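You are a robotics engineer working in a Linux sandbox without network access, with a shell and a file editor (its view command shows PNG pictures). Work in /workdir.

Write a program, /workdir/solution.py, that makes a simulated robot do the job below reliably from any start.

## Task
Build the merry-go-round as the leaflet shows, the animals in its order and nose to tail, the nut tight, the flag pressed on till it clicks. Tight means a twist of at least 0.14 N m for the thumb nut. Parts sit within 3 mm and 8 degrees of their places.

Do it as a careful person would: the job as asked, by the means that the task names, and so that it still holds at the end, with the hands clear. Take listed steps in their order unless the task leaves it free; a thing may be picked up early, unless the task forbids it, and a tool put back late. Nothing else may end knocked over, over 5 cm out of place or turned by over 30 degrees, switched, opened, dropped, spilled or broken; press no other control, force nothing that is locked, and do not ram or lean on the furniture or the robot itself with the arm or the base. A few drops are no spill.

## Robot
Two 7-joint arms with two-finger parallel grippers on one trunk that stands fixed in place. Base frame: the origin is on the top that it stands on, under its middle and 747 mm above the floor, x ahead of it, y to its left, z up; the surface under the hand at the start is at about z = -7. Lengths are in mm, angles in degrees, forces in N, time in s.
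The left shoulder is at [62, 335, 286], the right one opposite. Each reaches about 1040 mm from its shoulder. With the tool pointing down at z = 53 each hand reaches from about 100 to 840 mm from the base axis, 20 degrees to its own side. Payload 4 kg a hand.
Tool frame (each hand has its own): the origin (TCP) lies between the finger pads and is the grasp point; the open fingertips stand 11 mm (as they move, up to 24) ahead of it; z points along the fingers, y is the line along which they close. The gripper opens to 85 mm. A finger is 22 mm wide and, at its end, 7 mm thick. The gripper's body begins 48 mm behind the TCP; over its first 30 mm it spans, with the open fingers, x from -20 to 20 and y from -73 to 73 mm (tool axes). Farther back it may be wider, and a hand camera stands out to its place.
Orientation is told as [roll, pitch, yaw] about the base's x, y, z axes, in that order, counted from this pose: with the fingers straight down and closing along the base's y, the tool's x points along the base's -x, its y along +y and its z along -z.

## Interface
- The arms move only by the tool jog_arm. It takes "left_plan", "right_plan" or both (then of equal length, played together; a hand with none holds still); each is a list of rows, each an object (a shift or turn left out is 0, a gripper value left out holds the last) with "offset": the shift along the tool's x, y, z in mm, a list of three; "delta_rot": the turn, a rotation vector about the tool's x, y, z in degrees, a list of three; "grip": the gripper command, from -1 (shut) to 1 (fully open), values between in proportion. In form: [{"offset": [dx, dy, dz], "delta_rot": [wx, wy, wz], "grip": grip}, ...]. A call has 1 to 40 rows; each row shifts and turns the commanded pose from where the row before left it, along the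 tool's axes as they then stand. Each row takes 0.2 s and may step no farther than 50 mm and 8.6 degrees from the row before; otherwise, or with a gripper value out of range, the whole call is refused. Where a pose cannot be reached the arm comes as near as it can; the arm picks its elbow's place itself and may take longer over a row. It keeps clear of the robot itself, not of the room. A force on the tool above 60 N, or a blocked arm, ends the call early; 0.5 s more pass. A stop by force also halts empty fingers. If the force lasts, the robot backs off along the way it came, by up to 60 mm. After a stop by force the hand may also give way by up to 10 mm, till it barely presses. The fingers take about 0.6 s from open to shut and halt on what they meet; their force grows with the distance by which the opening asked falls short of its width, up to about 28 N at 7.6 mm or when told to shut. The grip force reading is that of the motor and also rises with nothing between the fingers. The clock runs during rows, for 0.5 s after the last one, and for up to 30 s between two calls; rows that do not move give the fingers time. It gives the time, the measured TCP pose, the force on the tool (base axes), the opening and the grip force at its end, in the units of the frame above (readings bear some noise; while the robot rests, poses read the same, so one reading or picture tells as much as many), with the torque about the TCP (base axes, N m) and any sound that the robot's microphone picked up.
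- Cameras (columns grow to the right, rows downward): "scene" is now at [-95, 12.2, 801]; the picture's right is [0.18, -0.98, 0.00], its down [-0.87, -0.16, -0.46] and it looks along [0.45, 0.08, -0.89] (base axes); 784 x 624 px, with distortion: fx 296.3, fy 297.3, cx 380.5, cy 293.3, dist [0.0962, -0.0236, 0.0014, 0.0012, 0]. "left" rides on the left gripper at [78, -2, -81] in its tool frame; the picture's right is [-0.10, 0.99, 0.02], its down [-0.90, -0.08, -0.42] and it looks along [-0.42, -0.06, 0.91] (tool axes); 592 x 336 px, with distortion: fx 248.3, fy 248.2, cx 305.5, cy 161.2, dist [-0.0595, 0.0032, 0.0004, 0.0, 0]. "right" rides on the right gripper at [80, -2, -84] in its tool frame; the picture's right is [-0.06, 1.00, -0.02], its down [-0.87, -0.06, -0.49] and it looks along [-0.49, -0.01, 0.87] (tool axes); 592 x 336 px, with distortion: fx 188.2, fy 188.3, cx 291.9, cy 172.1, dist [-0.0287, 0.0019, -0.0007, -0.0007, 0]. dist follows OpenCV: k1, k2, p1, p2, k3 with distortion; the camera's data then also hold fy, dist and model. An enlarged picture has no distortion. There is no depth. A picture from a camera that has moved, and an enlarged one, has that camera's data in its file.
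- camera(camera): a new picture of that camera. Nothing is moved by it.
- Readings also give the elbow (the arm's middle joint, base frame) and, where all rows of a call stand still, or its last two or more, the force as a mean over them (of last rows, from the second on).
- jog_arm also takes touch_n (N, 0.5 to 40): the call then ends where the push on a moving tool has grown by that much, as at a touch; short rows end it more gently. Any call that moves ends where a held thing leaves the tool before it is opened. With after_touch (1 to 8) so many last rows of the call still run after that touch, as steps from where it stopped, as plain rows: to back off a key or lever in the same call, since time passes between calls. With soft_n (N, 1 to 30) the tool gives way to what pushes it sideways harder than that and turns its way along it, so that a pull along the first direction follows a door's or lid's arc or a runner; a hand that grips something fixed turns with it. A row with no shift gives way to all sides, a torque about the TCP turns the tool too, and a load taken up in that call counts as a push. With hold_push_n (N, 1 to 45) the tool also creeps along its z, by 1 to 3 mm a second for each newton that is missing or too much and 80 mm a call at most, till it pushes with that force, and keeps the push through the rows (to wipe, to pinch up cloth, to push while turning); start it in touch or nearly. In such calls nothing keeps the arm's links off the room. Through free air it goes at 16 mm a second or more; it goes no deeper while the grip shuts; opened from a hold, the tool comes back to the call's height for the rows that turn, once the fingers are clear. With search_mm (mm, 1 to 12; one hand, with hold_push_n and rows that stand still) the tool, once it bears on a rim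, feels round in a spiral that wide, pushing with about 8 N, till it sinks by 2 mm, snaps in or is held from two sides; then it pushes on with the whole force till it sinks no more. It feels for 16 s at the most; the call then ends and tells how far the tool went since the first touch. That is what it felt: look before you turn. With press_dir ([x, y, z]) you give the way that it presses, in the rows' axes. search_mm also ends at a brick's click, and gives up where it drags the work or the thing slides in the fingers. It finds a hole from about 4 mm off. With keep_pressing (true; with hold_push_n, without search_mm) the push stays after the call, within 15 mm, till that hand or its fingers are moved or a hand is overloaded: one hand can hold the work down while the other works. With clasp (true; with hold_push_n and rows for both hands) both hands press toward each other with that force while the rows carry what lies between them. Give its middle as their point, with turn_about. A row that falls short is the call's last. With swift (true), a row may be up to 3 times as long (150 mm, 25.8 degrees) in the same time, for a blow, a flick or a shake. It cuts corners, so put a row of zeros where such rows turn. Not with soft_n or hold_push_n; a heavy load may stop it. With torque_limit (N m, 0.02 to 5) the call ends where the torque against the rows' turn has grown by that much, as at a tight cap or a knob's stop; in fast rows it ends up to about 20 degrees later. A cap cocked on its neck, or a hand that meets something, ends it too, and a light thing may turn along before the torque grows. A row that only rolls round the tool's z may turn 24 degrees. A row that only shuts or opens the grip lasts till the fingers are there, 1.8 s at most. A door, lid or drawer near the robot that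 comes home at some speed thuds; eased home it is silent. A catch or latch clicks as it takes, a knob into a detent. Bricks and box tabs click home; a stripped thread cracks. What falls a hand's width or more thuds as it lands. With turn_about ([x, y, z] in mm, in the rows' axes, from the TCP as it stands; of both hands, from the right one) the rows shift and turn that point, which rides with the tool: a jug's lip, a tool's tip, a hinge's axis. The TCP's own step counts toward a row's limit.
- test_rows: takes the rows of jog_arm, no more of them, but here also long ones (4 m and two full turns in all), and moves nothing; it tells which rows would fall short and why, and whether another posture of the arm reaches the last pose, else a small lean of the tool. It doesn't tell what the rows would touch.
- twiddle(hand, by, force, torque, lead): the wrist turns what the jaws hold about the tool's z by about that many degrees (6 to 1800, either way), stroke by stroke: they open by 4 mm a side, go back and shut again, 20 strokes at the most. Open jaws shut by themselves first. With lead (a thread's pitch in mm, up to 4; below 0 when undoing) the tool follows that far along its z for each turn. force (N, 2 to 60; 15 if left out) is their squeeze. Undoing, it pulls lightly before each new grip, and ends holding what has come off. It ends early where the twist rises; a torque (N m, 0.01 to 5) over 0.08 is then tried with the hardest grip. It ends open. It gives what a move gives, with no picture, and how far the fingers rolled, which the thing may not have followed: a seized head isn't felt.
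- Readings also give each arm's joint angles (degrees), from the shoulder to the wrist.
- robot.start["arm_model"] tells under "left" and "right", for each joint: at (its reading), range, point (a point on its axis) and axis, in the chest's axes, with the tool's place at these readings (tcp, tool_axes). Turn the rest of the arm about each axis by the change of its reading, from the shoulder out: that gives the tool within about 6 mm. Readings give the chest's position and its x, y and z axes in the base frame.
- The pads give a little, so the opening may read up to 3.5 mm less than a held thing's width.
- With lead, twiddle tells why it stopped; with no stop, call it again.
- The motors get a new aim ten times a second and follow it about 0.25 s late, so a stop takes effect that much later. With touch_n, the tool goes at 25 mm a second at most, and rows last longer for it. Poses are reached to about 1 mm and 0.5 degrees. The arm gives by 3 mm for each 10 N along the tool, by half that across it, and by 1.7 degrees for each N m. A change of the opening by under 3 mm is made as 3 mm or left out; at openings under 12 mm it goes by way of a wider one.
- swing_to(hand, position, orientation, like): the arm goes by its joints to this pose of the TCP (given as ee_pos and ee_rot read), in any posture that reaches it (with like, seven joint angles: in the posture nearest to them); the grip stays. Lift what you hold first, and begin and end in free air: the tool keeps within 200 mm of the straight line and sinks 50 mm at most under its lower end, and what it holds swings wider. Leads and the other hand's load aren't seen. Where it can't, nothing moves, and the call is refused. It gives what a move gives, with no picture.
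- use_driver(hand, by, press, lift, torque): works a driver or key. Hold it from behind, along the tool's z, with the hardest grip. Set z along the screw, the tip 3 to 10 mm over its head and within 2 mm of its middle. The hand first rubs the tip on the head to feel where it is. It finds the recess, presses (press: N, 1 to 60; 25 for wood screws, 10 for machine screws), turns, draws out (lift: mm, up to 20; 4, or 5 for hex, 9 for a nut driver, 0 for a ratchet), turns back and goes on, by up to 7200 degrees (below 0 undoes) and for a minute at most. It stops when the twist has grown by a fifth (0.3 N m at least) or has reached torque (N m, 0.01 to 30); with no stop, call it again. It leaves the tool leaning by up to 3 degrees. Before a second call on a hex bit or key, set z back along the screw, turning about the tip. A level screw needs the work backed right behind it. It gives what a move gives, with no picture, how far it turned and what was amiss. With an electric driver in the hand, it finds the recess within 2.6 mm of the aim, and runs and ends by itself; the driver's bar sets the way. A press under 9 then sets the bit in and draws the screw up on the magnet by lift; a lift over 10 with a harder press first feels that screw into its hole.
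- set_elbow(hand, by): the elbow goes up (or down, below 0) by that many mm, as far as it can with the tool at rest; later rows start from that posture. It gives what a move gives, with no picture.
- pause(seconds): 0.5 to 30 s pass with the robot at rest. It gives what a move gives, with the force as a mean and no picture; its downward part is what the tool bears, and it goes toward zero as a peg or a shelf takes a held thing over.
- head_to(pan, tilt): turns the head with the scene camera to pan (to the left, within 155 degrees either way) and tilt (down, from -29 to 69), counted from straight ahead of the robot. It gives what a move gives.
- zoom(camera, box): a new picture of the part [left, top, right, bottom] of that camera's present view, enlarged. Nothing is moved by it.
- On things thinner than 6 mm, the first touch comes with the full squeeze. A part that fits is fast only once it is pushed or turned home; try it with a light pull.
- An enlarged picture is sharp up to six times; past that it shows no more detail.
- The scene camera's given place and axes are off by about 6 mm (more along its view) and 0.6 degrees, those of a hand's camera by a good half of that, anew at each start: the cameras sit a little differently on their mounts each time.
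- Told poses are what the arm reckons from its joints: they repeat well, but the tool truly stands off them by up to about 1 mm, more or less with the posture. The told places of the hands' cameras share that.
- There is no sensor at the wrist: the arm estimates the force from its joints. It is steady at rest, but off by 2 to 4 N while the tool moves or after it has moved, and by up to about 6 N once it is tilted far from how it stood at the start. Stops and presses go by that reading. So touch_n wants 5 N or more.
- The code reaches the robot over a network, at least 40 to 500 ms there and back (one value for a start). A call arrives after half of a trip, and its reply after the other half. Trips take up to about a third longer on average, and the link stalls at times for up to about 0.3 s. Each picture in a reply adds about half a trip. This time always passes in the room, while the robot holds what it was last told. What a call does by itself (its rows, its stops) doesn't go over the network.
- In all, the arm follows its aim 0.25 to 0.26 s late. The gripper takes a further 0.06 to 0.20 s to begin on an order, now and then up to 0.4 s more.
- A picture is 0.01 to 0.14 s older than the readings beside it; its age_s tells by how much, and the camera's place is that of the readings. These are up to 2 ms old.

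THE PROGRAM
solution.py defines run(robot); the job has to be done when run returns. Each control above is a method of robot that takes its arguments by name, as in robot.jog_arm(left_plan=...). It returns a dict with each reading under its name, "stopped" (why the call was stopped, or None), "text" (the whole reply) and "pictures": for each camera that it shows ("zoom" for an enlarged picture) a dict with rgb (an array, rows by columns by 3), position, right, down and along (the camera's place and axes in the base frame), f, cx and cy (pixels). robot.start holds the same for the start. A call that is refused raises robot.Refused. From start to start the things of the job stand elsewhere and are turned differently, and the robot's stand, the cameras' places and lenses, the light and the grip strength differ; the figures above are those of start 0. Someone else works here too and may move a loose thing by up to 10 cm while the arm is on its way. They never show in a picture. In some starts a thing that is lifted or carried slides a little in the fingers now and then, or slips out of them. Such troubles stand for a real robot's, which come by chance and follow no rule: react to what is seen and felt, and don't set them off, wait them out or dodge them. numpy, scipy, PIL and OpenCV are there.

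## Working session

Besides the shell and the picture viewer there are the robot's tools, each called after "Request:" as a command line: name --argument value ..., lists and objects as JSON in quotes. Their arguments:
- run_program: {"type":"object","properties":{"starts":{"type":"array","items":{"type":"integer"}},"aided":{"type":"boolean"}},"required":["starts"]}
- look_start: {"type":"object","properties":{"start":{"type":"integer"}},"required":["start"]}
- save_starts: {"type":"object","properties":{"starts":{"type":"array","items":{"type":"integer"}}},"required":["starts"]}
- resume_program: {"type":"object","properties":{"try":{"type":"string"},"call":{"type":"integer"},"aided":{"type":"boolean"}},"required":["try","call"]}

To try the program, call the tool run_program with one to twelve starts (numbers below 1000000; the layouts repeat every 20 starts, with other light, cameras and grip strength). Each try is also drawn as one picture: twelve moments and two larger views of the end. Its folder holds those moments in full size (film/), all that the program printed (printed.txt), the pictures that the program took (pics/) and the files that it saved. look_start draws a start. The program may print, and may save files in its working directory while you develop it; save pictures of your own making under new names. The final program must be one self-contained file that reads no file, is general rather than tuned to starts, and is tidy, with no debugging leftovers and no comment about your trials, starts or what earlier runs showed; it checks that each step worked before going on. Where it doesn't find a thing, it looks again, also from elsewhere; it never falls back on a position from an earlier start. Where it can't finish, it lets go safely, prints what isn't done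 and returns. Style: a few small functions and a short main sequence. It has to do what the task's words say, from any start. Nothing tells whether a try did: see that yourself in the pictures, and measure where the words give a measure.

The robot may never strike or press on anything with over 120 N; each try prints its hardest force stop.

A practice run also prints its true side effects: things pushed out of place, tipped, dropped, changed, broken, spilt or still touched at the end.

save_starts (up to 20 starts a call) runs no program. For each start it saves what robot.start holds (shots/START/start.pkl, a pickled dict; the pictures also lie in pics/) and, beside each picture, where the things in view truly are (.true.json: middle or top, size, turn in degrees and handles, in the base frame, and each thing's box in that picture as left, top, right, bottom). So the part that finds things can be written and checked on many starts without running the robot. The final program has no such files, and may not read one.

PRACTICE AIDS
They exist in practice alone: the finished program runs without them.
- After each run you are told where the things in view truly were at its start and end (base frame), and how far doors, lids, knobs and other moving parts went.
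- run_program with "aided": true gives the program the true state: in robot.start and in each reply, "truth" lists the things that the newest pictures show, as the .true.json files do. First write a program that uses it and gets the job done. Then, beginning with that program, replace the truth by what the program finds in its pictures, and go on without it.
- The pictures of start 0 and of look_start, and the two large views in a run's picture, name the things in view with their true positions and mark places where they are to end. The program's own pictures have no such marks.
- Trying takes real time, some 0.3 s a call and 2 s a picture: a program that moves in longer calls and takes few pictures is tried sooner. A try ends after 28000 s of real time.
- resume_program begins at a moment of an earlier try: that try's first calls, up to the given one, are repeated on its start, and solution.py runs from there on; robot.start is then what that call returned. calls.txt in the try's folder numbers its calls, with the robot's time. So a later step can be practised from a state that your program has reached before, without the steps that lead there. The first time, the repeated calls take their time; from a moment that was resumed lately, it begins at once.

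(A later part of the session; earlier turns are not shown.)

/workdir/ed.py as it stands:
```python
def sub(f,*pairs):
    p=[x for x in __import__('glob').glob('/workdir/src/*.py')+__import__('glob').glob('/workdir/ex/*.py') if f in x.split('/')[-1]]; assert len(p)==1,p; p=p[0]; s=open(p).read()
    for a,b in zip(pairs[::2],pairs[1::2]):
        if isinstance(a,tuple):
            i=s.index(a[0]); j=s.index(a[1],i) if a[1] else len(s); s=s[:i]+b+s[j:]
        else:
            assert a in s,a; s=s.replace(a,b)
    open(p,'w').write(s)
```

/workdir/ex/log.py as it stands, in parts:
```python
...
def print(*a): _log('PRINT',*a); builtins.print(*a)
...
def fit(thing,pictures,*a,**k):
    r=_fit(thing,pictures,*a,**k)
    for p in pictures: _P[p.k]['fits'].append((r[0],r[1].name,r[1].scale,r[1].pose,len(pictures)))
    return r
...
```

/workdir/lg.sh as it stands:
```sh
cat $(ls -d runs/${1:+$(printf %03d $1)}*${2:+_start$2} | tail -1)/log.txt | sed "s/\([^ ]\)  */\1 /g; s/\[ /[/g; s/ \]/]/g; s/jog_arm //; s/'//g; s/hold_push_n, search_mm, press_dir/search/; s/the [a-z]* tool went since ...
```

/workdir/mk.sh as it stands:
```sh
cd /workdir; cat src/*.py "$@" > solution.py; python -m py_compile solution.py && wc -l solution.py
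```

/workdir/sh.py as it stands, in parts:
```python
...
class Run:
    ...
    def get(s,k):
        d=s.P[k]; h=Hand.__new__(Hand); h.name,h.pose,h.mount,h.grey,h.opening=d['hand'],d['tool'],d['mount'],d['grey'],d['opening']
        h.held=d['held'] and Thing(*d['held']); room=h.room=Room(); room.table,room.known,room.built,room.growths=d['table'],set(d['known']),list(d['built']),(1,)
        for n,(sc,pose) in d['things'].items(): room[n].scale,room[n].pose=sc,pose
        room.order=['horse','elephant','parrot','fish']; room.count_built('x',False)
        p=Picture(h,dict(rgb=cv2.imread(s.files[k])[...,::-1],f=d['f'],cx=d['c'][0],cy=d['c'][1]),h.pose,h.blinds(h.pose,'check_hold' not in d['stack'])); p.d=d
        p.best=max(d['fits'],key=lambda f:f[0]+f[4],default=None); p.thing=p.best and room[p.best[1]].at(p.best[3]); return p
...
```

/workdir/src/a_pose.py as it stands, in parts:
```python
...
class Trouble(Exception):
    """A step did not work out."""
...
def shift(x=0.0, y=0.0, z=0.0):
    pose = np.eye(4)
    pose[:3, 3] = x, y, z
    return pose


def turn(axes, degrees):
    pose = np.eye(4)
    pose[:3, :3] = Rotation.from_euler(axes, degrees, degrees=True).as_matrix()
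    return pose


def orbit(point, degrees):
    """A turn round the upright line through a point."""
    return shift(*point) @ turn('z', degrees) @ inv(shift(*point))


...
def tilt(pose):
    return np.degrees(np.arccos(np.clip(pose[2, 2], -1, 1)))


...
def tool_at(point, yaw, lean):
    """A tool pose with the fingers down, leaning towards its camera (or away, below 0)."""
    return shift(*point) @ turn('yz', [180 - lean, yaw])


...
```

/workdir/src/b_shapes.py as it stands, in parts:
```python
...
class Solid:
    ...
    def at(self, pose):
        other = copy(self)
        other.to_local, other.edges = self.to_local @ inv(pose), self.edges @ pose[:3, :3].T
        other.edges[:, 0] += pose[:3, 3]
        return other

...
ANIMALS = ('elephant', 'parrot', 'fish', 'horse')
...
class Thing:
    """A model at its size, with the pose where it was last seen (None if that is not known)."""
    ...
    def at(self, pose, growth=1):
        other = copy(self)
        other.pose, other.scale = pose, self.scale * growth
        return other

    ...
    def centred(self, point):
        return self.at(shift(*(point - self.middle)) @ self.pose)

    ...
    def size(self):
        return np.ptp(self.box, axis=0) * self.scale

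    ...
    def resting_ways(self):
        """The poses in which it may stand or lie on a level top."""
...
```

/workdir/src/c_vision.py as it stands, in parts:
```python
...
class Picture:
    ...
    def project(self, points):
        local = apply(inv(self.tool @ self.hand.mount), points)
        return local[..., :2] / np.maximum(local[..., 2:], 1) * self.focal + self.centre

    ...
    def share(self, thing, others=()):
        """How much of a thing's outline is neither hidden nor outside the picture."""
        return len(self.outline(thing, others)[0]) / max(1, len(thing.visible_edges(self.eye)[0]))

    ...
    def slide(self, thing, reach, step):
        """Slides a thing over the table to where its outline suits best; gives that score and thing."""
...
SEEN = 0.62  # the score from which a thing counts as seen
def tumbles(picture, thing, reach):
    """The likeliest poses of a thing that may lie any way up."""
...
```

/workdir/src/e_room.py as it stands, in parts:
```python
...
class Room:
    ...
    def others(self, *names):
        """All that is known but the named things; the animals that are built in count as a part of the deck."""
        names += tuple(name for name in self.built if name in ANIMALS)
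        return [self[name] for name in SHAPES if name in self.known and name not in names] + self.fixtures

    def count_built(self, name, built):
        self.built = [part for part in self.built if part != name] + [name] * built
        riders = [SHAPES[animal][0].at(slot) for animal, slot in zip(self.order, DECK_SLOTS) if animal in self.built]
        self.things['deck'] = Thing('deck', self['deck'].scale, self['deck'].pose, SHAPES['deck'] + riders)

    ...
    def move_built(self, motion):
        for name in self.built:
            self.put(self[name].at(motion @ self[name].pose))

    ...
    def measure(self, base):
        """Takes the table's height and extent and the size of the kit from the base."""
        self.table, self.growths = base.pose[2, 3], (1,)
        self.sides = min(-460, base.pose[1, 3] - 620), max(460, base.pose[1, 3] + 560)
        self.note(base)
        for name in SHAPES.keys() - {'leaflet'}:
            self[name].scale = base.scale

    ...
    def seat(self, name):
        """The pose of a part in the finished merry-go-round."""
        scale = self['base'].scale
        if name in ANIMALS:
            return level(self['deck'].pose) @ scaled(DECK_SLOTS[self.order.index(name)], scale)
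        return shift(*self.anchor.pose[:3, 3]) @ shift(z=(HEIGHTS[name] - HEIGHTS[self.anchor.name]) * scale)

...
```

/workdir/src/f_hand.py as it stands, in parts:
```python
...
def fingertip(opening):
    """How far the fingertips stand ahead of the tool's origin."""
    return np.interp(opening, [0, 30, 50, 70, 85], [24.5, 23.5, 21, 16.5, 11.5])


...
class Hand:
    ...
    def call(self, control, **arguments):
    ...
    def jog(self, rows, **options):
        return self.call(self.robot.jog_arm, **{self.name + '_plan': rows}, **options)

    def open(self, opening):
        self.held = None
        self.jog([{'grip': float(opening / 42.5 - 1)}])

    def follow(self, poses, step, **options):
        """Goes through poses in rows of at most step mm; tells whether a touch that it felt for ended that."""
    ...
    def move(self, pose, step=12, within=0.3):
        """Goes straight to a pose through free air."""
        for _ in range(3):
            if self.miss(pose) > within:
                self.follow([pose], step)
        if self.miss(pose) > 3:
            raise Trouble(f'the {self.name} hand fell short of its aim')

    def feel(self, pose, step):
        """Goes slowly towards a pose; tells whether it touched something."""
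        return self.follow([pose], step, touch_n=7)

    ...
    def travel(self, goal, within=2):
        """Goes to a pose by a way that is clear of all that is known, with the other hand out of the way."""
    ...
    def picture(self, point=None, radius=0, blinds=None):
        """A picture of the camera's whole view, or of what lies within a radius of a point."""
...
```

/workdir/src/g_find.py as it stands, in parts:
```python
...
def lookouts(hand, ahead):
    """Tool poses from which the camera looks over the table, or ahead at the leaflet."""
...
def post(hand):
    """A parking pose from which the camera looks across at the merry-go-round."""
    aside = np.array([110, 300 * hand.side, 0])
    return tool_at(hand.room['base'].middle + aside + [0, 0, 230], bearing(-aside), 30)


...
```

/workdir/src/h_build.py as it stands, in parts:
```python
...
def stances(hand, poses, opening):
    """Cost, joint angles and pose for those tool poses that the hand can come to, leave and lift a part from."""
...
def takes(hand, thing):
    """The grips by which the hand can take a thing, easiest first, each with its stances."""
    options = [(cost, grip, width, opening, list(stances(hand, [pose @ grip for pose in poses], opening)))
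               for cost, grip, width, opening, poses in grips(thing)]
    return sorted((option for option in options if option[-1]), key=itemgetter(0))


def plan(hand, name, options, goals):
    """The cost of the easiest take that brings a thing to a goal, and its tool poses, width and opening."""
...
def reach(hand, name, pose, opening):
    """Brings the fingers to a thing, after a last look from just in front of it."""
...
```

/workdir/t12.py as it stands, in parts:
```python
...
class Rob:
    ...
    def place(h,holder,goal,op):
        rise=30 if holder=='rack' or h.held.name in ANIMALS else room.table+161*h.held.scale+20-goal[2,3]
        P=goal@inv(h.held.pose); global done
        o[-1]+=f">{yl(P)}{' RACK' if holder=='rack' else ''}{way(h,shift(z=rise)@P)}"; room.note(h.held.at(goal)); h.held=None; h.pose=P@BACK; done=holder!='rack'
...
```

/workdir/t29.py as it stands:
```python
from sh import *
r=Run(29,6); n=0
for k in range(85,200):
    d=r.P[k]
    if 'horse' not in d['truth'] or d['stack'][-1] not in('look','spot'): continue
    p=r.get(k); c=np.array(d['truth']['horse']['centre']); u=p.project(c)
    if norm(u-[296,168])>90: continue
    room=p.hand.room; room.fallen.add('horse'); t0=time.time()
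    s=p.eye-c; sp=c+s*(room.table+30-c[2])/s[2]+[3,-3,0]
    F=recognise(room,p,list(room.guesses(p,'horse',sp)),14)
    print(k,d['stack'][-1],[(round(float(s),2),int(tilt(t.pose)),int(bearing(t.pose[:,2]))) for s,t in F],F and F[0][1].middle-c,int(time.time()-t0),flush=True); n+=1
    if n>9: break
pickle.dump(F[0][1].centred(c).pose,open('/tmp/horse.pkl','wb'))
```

```bash
cd /workdir && cat > e4.py <<'EOF'
from ed import sub
sub('c_vision',('def recognise(room, picture, guesses, reach):','def crossing'),
'''def recognise(picture, guesses, reach, others):
    """Scores and things, best first, for those guesses at a thing that the picture bears out; it may also have tumbled."""
    first, found = guesses[0], []
    step = max(1.7, first.size.max() / 45)
    for tumbled in False, True:
        if tumbled:
            guesses = tumbles(picture, first.centred(np.mean([guess.middle for guess in guesses], 0)), reach)
        rough = sorted((picture.slide(guess, reach, step) for guess in guesses), key=itemgetter(0))
        found += [fit(thing, [picture], (5, 5, 5, 3, 3, 5), 1.5 * step, others) for score, thing in rough[-6:] if score > 0.25]
        if first.name in ('base', 'rack', 'leaflet') or any(score > SURE for score, _ in found):
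            break
    return sorted((pair for pair in found if pair[0] > SEEN), key=itemgetter(0), reverse=True)


''','SEEN = 0.62  # the score from which a thing counts as seen','SEEN, SURE = 0.62, 0.8  # the scores from which a thing counts as seen, and as seen beyond doubt')
sub('e_room','self.known, self.fallen, self.built, self.order = set(), set(), ','self.known, self.built, self.order = set(), ',
'self.table, self.sides, self.growths = -5.0, (-460, 460), (0.93, 1, 1.07)','self.table, self.sides, self.growths, self.clicked = -5.0, (-460, 460), (0.93, 1, 1.07), False',
('    def guesses(self, picture, name, spot):','            patch = apply'),
'''    def guesses(self, picture, name, spot, rises=(0,)):
        """A thing in each pose in which it might show its colour at a spot, or higher up on the line of sight."""
        sight = picture.eye - spot
        grounds = {self.ground(spot + sight * rise / sight[2], name) for rise in rises}
        for way, ground, growth in product(self[name].resting_ways(), grounds, self.growths if name == 'base' else [1]):
''')
sub('f_hand','''            self.room.fallen.add(lost.name)
''','','''        self.clicked = False
''','','self.clicked |=','self.room.clicked |=',
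'[[-95 + 18 * self.side, -40, 20, -165, 12, -186], [95 + 18 * self.side, 110, 141, 165, 112, 186]]','[[-99 + 14 * self.side, -40, 20, -165, 12, -186], [99 + 14 * self.side, 110, 141, 165, 112, 186]]',
'''        self.opening, self.joints = reply[self.name + '_gripper_width'], reply[self.name + '_joint angles']''',
'''        self.opening, self.joints, self.elbow = (reply[f'{self.name}_{key}'] for key in ('gripper_width', 'joint angles', 'elbow'))''',
('        self.follow(path[3:-1:3] + path[-1:], 40)','        self.move(goal, within=within)\n\n'),
'''        poses = path[3:-1:3] + path[-1:]
        for first in range(0, len(poses), 6):
            self.follow(poses[first:first + 6], 40)
            self.raise_elbow()
''',
'''    def swing(self, pose):''','''    def raise_elbow(self):
        """Brings the elbow back up: it drifts aside as the tool turns, and must stay off the walls."""
        drift = abs(np.sin(np.radians(self.joints[1])) * self.joints[2])
        if drift > (5 if abs(np.subtract(self.room.sides, self.elbow[1])).min() < 150 else 13):
            self.call(self.robot.set_elbow, hand=self.name, by=150)

    def swing(self, pose):''')
sub('g_find','recognise(room, picture, guesses, reach)','recognise(picture, guesses, reach, room.others(name))',
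'recognise(room, picture, [thing, *room.guesses(picture, name, patch)], 14)','recognise(picture, [thing, *room.guesses(picture, name, patch)], 14, room.others(name))',
'''    room.fallen |= set(names) - room.known
''','',
'room.guesses(overview, name, place))','room.guesses(overview, name, place, (0, 20, 40)))',
'hand.picture(guesses[0].middle, ','hand.picture(np.mean([guess.middle for guess in guesses], 0), ',
'any(score > 0.8 for','any(score > SURE for',
('def search(hand, *names):','        each.travel(pose)'),
'''def search(hand, *names, skip=0):
    """Finds things anywhere on the table: from where the hands are, then from one lookout after another."""
    room, hands, ahead = hand.room, (hand, hand.partner), 'leaflet' in names
    room.known -= set(names)
    stations = [(each, each.pose) for each in hands if not ahead]
    stations += [(each, pose) for each in hands for pose in lookouts(each, ahead)]
    for each, pose in stations[skip:] + stations[:skip]:
''',
'''    for _ in range(4):
        if name not in room.known:
            search(hand, name)''','''    for skip in 0, 0, 2, 4:
        if name not in room.known:
            search(hand, name, skip=skip)''')
sub('h_build','''            room.fallen.add(name)
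''','',
('    for searches in range(3 * on_rod','def place('),
'''    for tries in range(5 * on_rod, -1, -1):
        touched = hand.feel(shift(z=height - 8 - hand.pose[2, 3]) @ hand.pose, 2.5 if on_rod else 1.3)
        if hand.pose[2, 3] < height + (10 if depth > 50 else 4):
            return touched
        if tries:
            ease_on(hand)
    return False


''',
'def lower(hand','''def ease_on(hand):
    """Pushes a ring that has caught on the rod and, if it stays, feels round for the way on."""
    caught = hand.pose[2, 3]
    hand.jog([{}] * 6, hold_push_n=8, press_dir=hand.down)
    if hand.pose[2, 3] > caught - 3.5:
        hand.jog([{}] * 3, hold_push_n=8, search_mm=4, press_dir=hand.down)


def lower(hand''',
'''        if first and plan(taker, thing.name, takes(taker, thing.at(stop)), seats + (slots if tilt(stop) > 20 else []))[1]:
            return first
''','''        if first and (tilt(stop) < 20 < tilt(thing.pose) and thing.name in ANIMALS or leads_on(stop)):
            return first
''',
'''    room, taker, rack = hand.room''','''    def leads_on(stop):
        onward = takes(taker, thing.at(stop))
        if thing.name in ANIMALS and tilt(stop) < 20:
            return any(cost < np.inf for cost, _ in slot_costs(taker, thing.name, onward))
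        return plan(taker, thing.name, onward, seats + slots)[1]

    room, taker, rack = hand.room''',
'def stopover(','''def slot_costs(hand, name, options):
    """What it costs to set an animal in its slot after a turn of the deck, and the angle of that turn."""
    room, axis = hand.room, hand.room['deck'].pose[:3, 3]
    for angle in sorted(range(-180, 180, 15), key=abs):
        room.move_built(orbit(axis, angle))
        cost = plan(hand, name, options, [room.seat(name)])[0]
        room.move_built(orbit(axis, -angle))
        yield cost + abs(angle) / 450, angle


def stopover(''',
("    room, axis, costs = hand.room, hand.room['deck'].pose[:3, 3], {}","    way = better and"),
'''    room, costs = hand.room, list(slot_costs(hand, name, options))
    better = [angle for cost, angle in sorted(costs) if cost + 1 < costs[0][0]]
''','''room.move_built(orbit(axis, angle))
        locate''','''room.move_built(orbit(room['deck'].pose[:3, 3], angle))
        locate''')
sub('m_main',('def reach_from_above','def tighten'),
'''def reach_from_above(hand, name, point, opening):
    """Brings the fingertips of the hand that is best placed for it straight down to a point; gives that hand."""
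    poses = [tool_at(point, yaw, 0) @ shift(z=-fingertip(opening)) for yaw in range(0, 360, 20)]
    options = [(cost, each, pose) for each in (hand, hand.partner) for cost, _, pose in stances(each, poses, opening)]
    if not options:
        raise Trouble(f'the {name} is out of reach')
    _, hand, pose = min(options, key=itemgetter(0))
    reach(hand, name, pose, opening)
    return hand


''','    reach_from_above(hand, name, nut','    hand = reach_from_above(hand, name, nut','    reach_from_above(hand, name, apply','    hand = reach_from_above(hand, name, apply','hand.clicked','hand.room.clicked')
EOF
python e4.py
cat > rs.py <<'EOF'
# rs.py RUN START K NSKIP : state of picture K as a resume prelude
from sh import *
r=Run(*sys.argv[1:3]); k=int(sys.argv[3]); d=r.P[k]
S=dict(things={n:(float(s),None if p is None else p.tolist()) for n,(s,p) in d['things'].items()},known=d['known'],built=d['built'],table=float(d['table']),
  hands={h:[(e['mount'].tolist(),np.array(e['grey']).tolist()) for e in r.P if e['hand']==h][-1] for h in('left','right')},base0=next(e for e in r.P if 'rack' in e['known'])['things']['base'][1].tolist())
open('ex/res.py','w').write(f'''
_R={S!r}
def prepare(left,right):
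    room=left.room; room.measure(Thing('base',_R['things']['base'][0],np.array(_R['base0']))); left.parking, right.parking = post(left), post(right)
    for n,(s,p) in _R['things'].items(): room[n].scale,room[n].pose=s,np.array(p)
    room.known,room.built,room.table,room.order=_R['known'],_R['built'],_R['table'],['horse','elephant','parrot','fish']; room.count_built('x',False)
    for h in left,right: h.mount,h.grey=map(np.array,_R['hands'][h.name])
_att=attempt; _skip=[{sys.argv[4]}]
def attempt(*a):
    _skip[0]-=1
    return _skip[0]>=0 or _skip[0]>=-{sys.argv[5] if len(sys.argv)>5 else 99} and _att(*a)
''')
print('resume at call',d['n']-1,d['stack'],d['built'],d['held'] and d['held'][0])
EOF
python rs.py 32 7 152 6 5 && bash mk.sh ex/res.py ex/log.py; cat pl.sh; (timeout 900 python t12.py 19 2 > /tmp/pl1.txt 2>&1 &)
```

```text
resume at call 485 ['is_seated', 'locate', 'look'] ['base', 'collar', 'deck', 'horse', 'elephant', 'parrot', 'fish'] None
1512 solution.py
export OMP_NUM_THREADS=1 OPENBLAS_NUM_THREADS=1
timeout 560 python t12.py $1 > v/p1.txt 2>&1 & timeout 560 python t12.py $2 > v/p2.txt 2>&1; wait; cat v/p1.txt v/p2.txt
```

Request:
resume_program --try "032_start7" --call 485 --aided true

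```text
start 7: the program ran to its end; ended at 2609 s after 631 calls; force stops 0; side effects: none; picture: runs/036_start7/film.png
truly, at the start (base frame, mm): merry-go-round base middle [270.0, -86.0, 75.0], turned -106.0 degrees; round deck middle [301.0, 130.0, 20.0], turned 2.0 degrees; cone roof middle [283.0, 360.0, 22.0], turned -35.0 degrees; wooden horse middle [359.0, -295.0, 33.0], turned 174.0 degrees; wooden elephant middle [364.0, -228.0, 30.0], turned 174.0 degrees; wooden parrot middle [347.0, -429.0, 31.0], turned 174.0 degrees; wooden fish middle [353.0, -362.0, 31.0], turned 174.0 degrees; brass collar middle [368.0, -120.0, 3.0], turned -15.0 degrees; wooden column middle [299.0, -280.0, 33.0], turned 125.0 degrees; thumb nut middle [401.0, -525.0, 4.0], turned -57.0 degrees; wooden flag middle [220.0, -416.0, 4.0], turned -45.0 degrees; leaflet middle [563.0, -80.0, 131.0], turned -95.0 degrees; printed napkin middle [549.0, -488.0, 31.0], its own corners [[588.0, -468.0, 5.0], [557.0, -562.0, 12.0], [474.0, -431.0, 42.0], [552.0, -403.0, -2.0]], 18% lying open; plywood rack middle [318.0, -325.0, 5.0], turned -96.0 degrees; plywood board middle [348.0, 229.0, 2.0], turned -100.0 degrees
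truly, at the end (base frame, mm): merry-go-round base middle [270.0, -86.0, 75.0], turned -107.0 degrees; round deck middle [269.0, -87.0, 40.0], turned 152.0 degrees; cone roof middle [283.0, 360.0, 22.0], turned -35.0 degrees; wooden horse middle [225.0, -113.0, 58.0], turned -115.0 degrees; wooden elephant middle [253.0, -132.0, 57.0], turned -28.0 degrees; wooden parrot middle [311.0, -110.0, 56.0], turned 62.0 degrees; wooden fish middle [292.0, -45.0, 56.0], turned 152.0 degrees; wooden column middle [269.0, -86.0, 75.0], turned 117.0 degrees; thumb nut middle [401.0, -525.0, 4.0], turned -57.0 degrees; wooden flag middle [220.0, -416.0, 4.0], turned -45.0 degrees; plywood board middle [348.0, 229.0, 2.0], turned -100.0 degrees; leaflet middle [563.0, -80.0, 131.0], turned -95.0 degrees; plywood rack middle [318.0, -324.0, 5.0], turned -96.0 degrees; printed napkin middle [549.0, -488.0, 31.0], its own corners [[588.0, -468.0, 5.0], [557.0, -562.0, 12.0], [474.0, -431.0, 42.0], [552.0, -403.0, -2.0]], 18% lying open; yellow t-shirt middle [613.0, 318.0, 34.0], its own corners (two of the hem, then the upper outer ends) [[693.0, 315.0, 4.0], [620.0, 314.0, 4.0], [574.0, 420.0, 3.0], [661.0, 236.0, 3.0]], the middle of its top edge [532.0, 349.0, 7.0], 20% lying open
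Trying again: not found: horse.
Trying again: not found: horse.
Trying again: the horse cannot be made out.
Trying again: not found: horse.
CRASH re = hand.picture(np.mean([guess.middle for guess in guesses], 0), room[name].size.max() / 2 + reach + 8)
  File "solution.py", line 1482, in _picture
    if len(_P)>400: raise SystemError('too many pictures')
                    ^^^^^^^^^^^^^^^^^^^^^^^^^^^^^^^^^^^^^^
SystemError: too many pictures
```

```bash
cd /workdir; cat /tmp/pl1.txt; X='set_elbow\|swing_to' bash lg.sh 36 7 | head -24 | cut -c1-140; cat > t33.py <<'EOF'
from sh import *
r=Run(36,7); o=[]
for k in range(0,200):
    d=r.P[k]
    if 'horse' not in d['truth']: continue
    p=r.get(k); c=np.array(d['truth']['horse']['centre']); u=p.project(c)
    if d['stack'][-1] in('look','spot') and norm(u-[296,168])<140: o.append((k,d['stack'][-1][0],int(norm(u-[296,168])/p.focal*norm(c-p.eye)),p.best and round(float(p.best[0]),2)))
print(o)
EOF
python t33.py
```

```text
19 coll (-140,36)r>(-180,36) | deck (61,-36)l>(36,-36) | STROKEl (-20,0)>(145,0)13 | hors (175,29)x-7>(165,29) | elep (172,0)x-12>(-8,0) RACK | elep (-8,-22)x6>(74,-22) | parr (-8,-22)x8>(-15,-22) | STROKEl (140,0)>(50,0)8 | fish (172,22)x-8>(164,22) | colu (-40,-36)r>(-40,-36) | roof (20,-14)l>(20,-14) | STROKEr (-160,7)>(-160,7)2 | nut (-17,-14)r>(0,-14) | flag (118,-12)l>(-120,83) 208
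2 coll (-120,36)r>(-180,36) | deck (31,-36)l>(36,-36) | STROKEl (-120,22)>(105,22)11 | hors (178,22)x-10>(171,22) | STROKEl (59,-22)>(-30,-22)8 | elep (0,-22)x10>(-9,-22) | parr (-2,-22)x8>(81,-22) | STROKEl (-120,22)>(165,22)7 | fish (-2,-22)x8>(96,-22) | colu (-40,-36)r>(-40,-36) | roof (20,-29)l>(20,-29) | nut (140,43)r>(140,43) | flag (176,-2)r>(-68,-22) RACK | flag (22,-20)r>(120,76) 154
0 look column (0, 0) p0 0.93 [270.1 -85.5 74] y0 t0.3 err[1.1 0.5 -1] y117 t0
1039 look column (-120, 0) p1 0.94 [269 -85.8 73.7] y1 t0.7 err[-0 0.2 -1.3] y117 t0
1039 locate column p1 0.93 [269.3 -85.3 75.6] y-3 t0.4 err[0.3 0.7 0.6] y117 t0
1039 glance deck True p2 0.59 d[-2.1 0 0] y151.8
1039 is_seated column True [0.4 0.5 0.6 0.3 0.2 8.9]
1049 spot r horse p8 0.19 NO
1070 spot l horse p13 0.84 [219.2 -122.1 34.6] y-116 t31.3 err[-5.8 -9.1 -23.4] y-115 t82
1101 spot r horse p19 0.66 [245.9 -117.4 52.1] y-155 t78.8 err[20.9 -4.4 -5.9] y-115 t82
1123 look horse (-80, 0) p20 0.69 [239.2 -134.4 52.2] y72 t93.7 err[14.2 -21.4 -5.8] y-115 t82
1136 spot r horse p26 0.32 [256 10.8 19] y-73 t0.3 err[31 123.8 -39] y-115 t82
1170 spot r horse p32 0.38 NO
1190 spot r horse p37 0.46 [291 -17.9 32.2] y-180 t67.6 err[66 95.1 -25.8] y-115 t82
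1220 spot r horse p43 0.45 NO
1241 spot r horse p48 0.62 NO
1263 spot r horse p53 0.40 NO
1286 spot l horse p58 0.31 NO
1304 spot l horse p63 0.34 NO
1321 spot l horse p68 0.18 NO
1339 spot l horse p73 0.00 NO
1356 spot l horse p78 0.62 NO
1378 spot r horse p83 0.20 NO
1391 spot l horse p88 0.22 NO
1413 spot r horse p93 0.49 NO
1431 spot r horse p98 0.34 [290.8 -17.6 32.3] y-179 t68.0 err[65.8 95.4 -25.7] y-115 t82
[(6, 's', 29, 0.33), (13, 's', 13, 0.84), (14, 'l', 19, 0.6), (16, 's', 29, 0.5), (18, 's', 33, 0.78), (20, 'l', 20, 0.07), (21, 'l', 21, 0.51), (24, 's', 20, 0.37), (31, 's', 30, 0.48), (65, 's', 16, 0.59), (92, 's', 27, 0.49), (113, 's', 28, 0.51), (148, 's', 15, 0.48), (164, 's', 42, 0.67), (169, 's', 40, 0.15), (180, 's', 29, 0.46)]
```

```bash
cd /workdir && python sh.py 3 36:7 3 4 6 13 14 15 18 21 22
```

```text
(no output)
```

View /workdir/v/a.png

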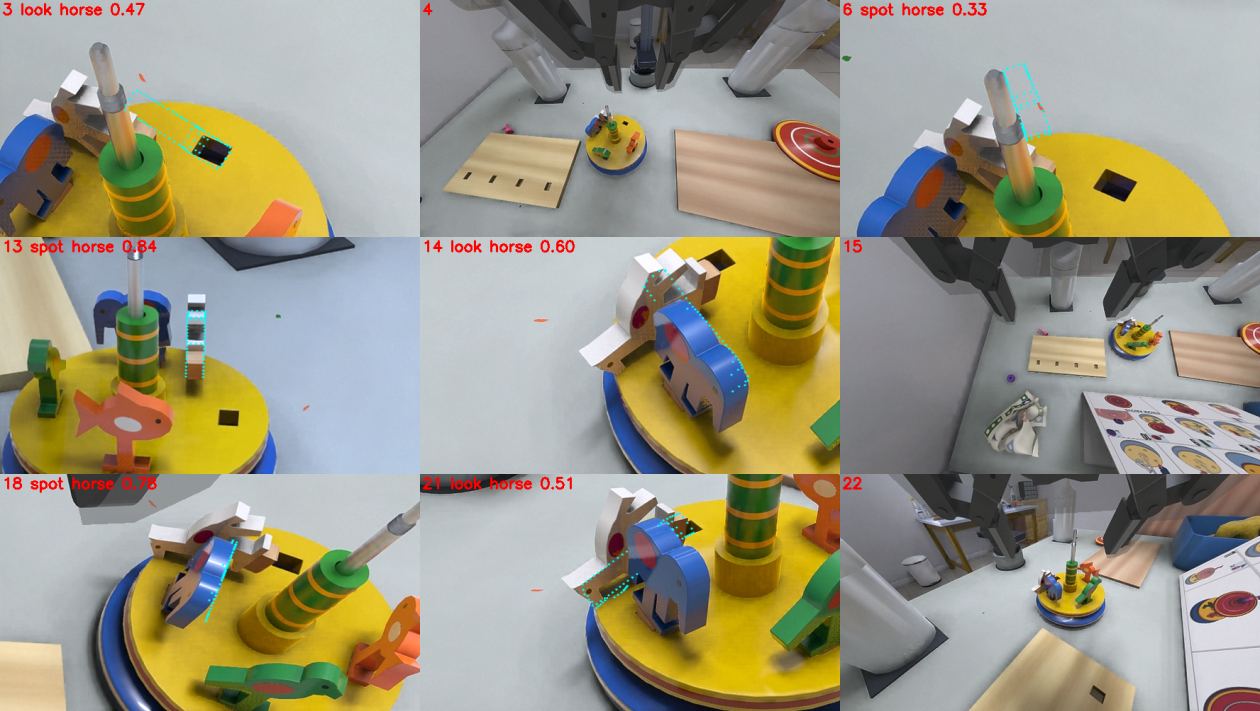

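```bash
cd /workdir && cat > e5.py <<'EOF'
from ed import sub
sub('c_vision',('def recognise(picture, guesses, reach, others):','def crossing'),
'''def best_fits(picture, guesses, reach, others):
    step = max(1.7, guesses[0].size.max() / 45)
    rough = sorted((picture.slide(guess, reach, step) for guess in guesses), key=itemgetter(0))
    return [fit(thing, [picture], (5, 5, 5, 3, 3, 5), 1.5 * step, others) for score, thing in rough[-6:] if score > 0.25]


def recognise(picture, guesses, reach, others):
    """Scores and things, best first, for those guesses at a thing that the picture bears out; it may also have tumbled."""
    found = best_fits(picture, guesses, reach, others)
    if guesses[0].name not in ('base', 'rack', 'leaflet') and all(score < SURE for score, _ in found):
        tumbled = tumbles(picture, guesses[0].centred(np.mean([guess.middle for guess in guesses], 0)), reach + 7)
        found += [(score - (1.1 - picture.share(thing, others)) / 2, thing) for score, thing in best_fits(picture, tumbled, 0, others)]
    return sorted((pair for pair in found if pair[0] > SEEN), key=itemgetter(0), reverse=True)


''')
sub('log.py','if len(_P)>400','if len(_P)>340')
EOF
python e5.py; sed -i "s/ room.fallen.add('horse');//; s/recognise(room,p,\(.*\),14)/recognise(p,\1,14,room.others('horse'))/" t29.py; python t29.py; bash mk.sh ex/log.py
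```

```text
95 spot [(0.76, 111, 9)] [-0.1   0.34 -1.06] 3
100 spot [] [] 3
107 spot [(0.76, 54, 10), (0.75, 38, 10), (0.73, 63, 10), (0.71, 0, 75), (0.7, 27, 11), (0.66, 68, -170), (0.65, 56, -170)] [ 3.84  0.28 -2.48] 3
109 look [(0.77, 112, 9)] [ 0.18 -0.05 -0.39] 3
111 spot [] [] 3
117 spot [(0.71, 107, 19), (0.71, 109, 15), (0.7, 109, 18), (0.69, 109, 17)] [  3.55 -27.45 -14.05] 3
118 spot [(0.71, 107, 18), (0.7, 108, 16), (0.69, 109, 18)] [  3.51 -28.72 -14.62] 3
121 spot [(0.78, 111, 9)] [ 0.12 -1.08  0.29] 3
123 spot [(0.79, 112, 9)] [ 0.21 -1.28  0.72] 3
126 spot [] [] 3
1502 solution.py
Traceback (most recent call last):
  File "/workdir/t29.py", line 13, in <module>
    pickle.dump(F[0][1].centred(c).pose,open('/tmp/horse.pkl','wb'))
                ~^^^
IndexError: list index out of range
```

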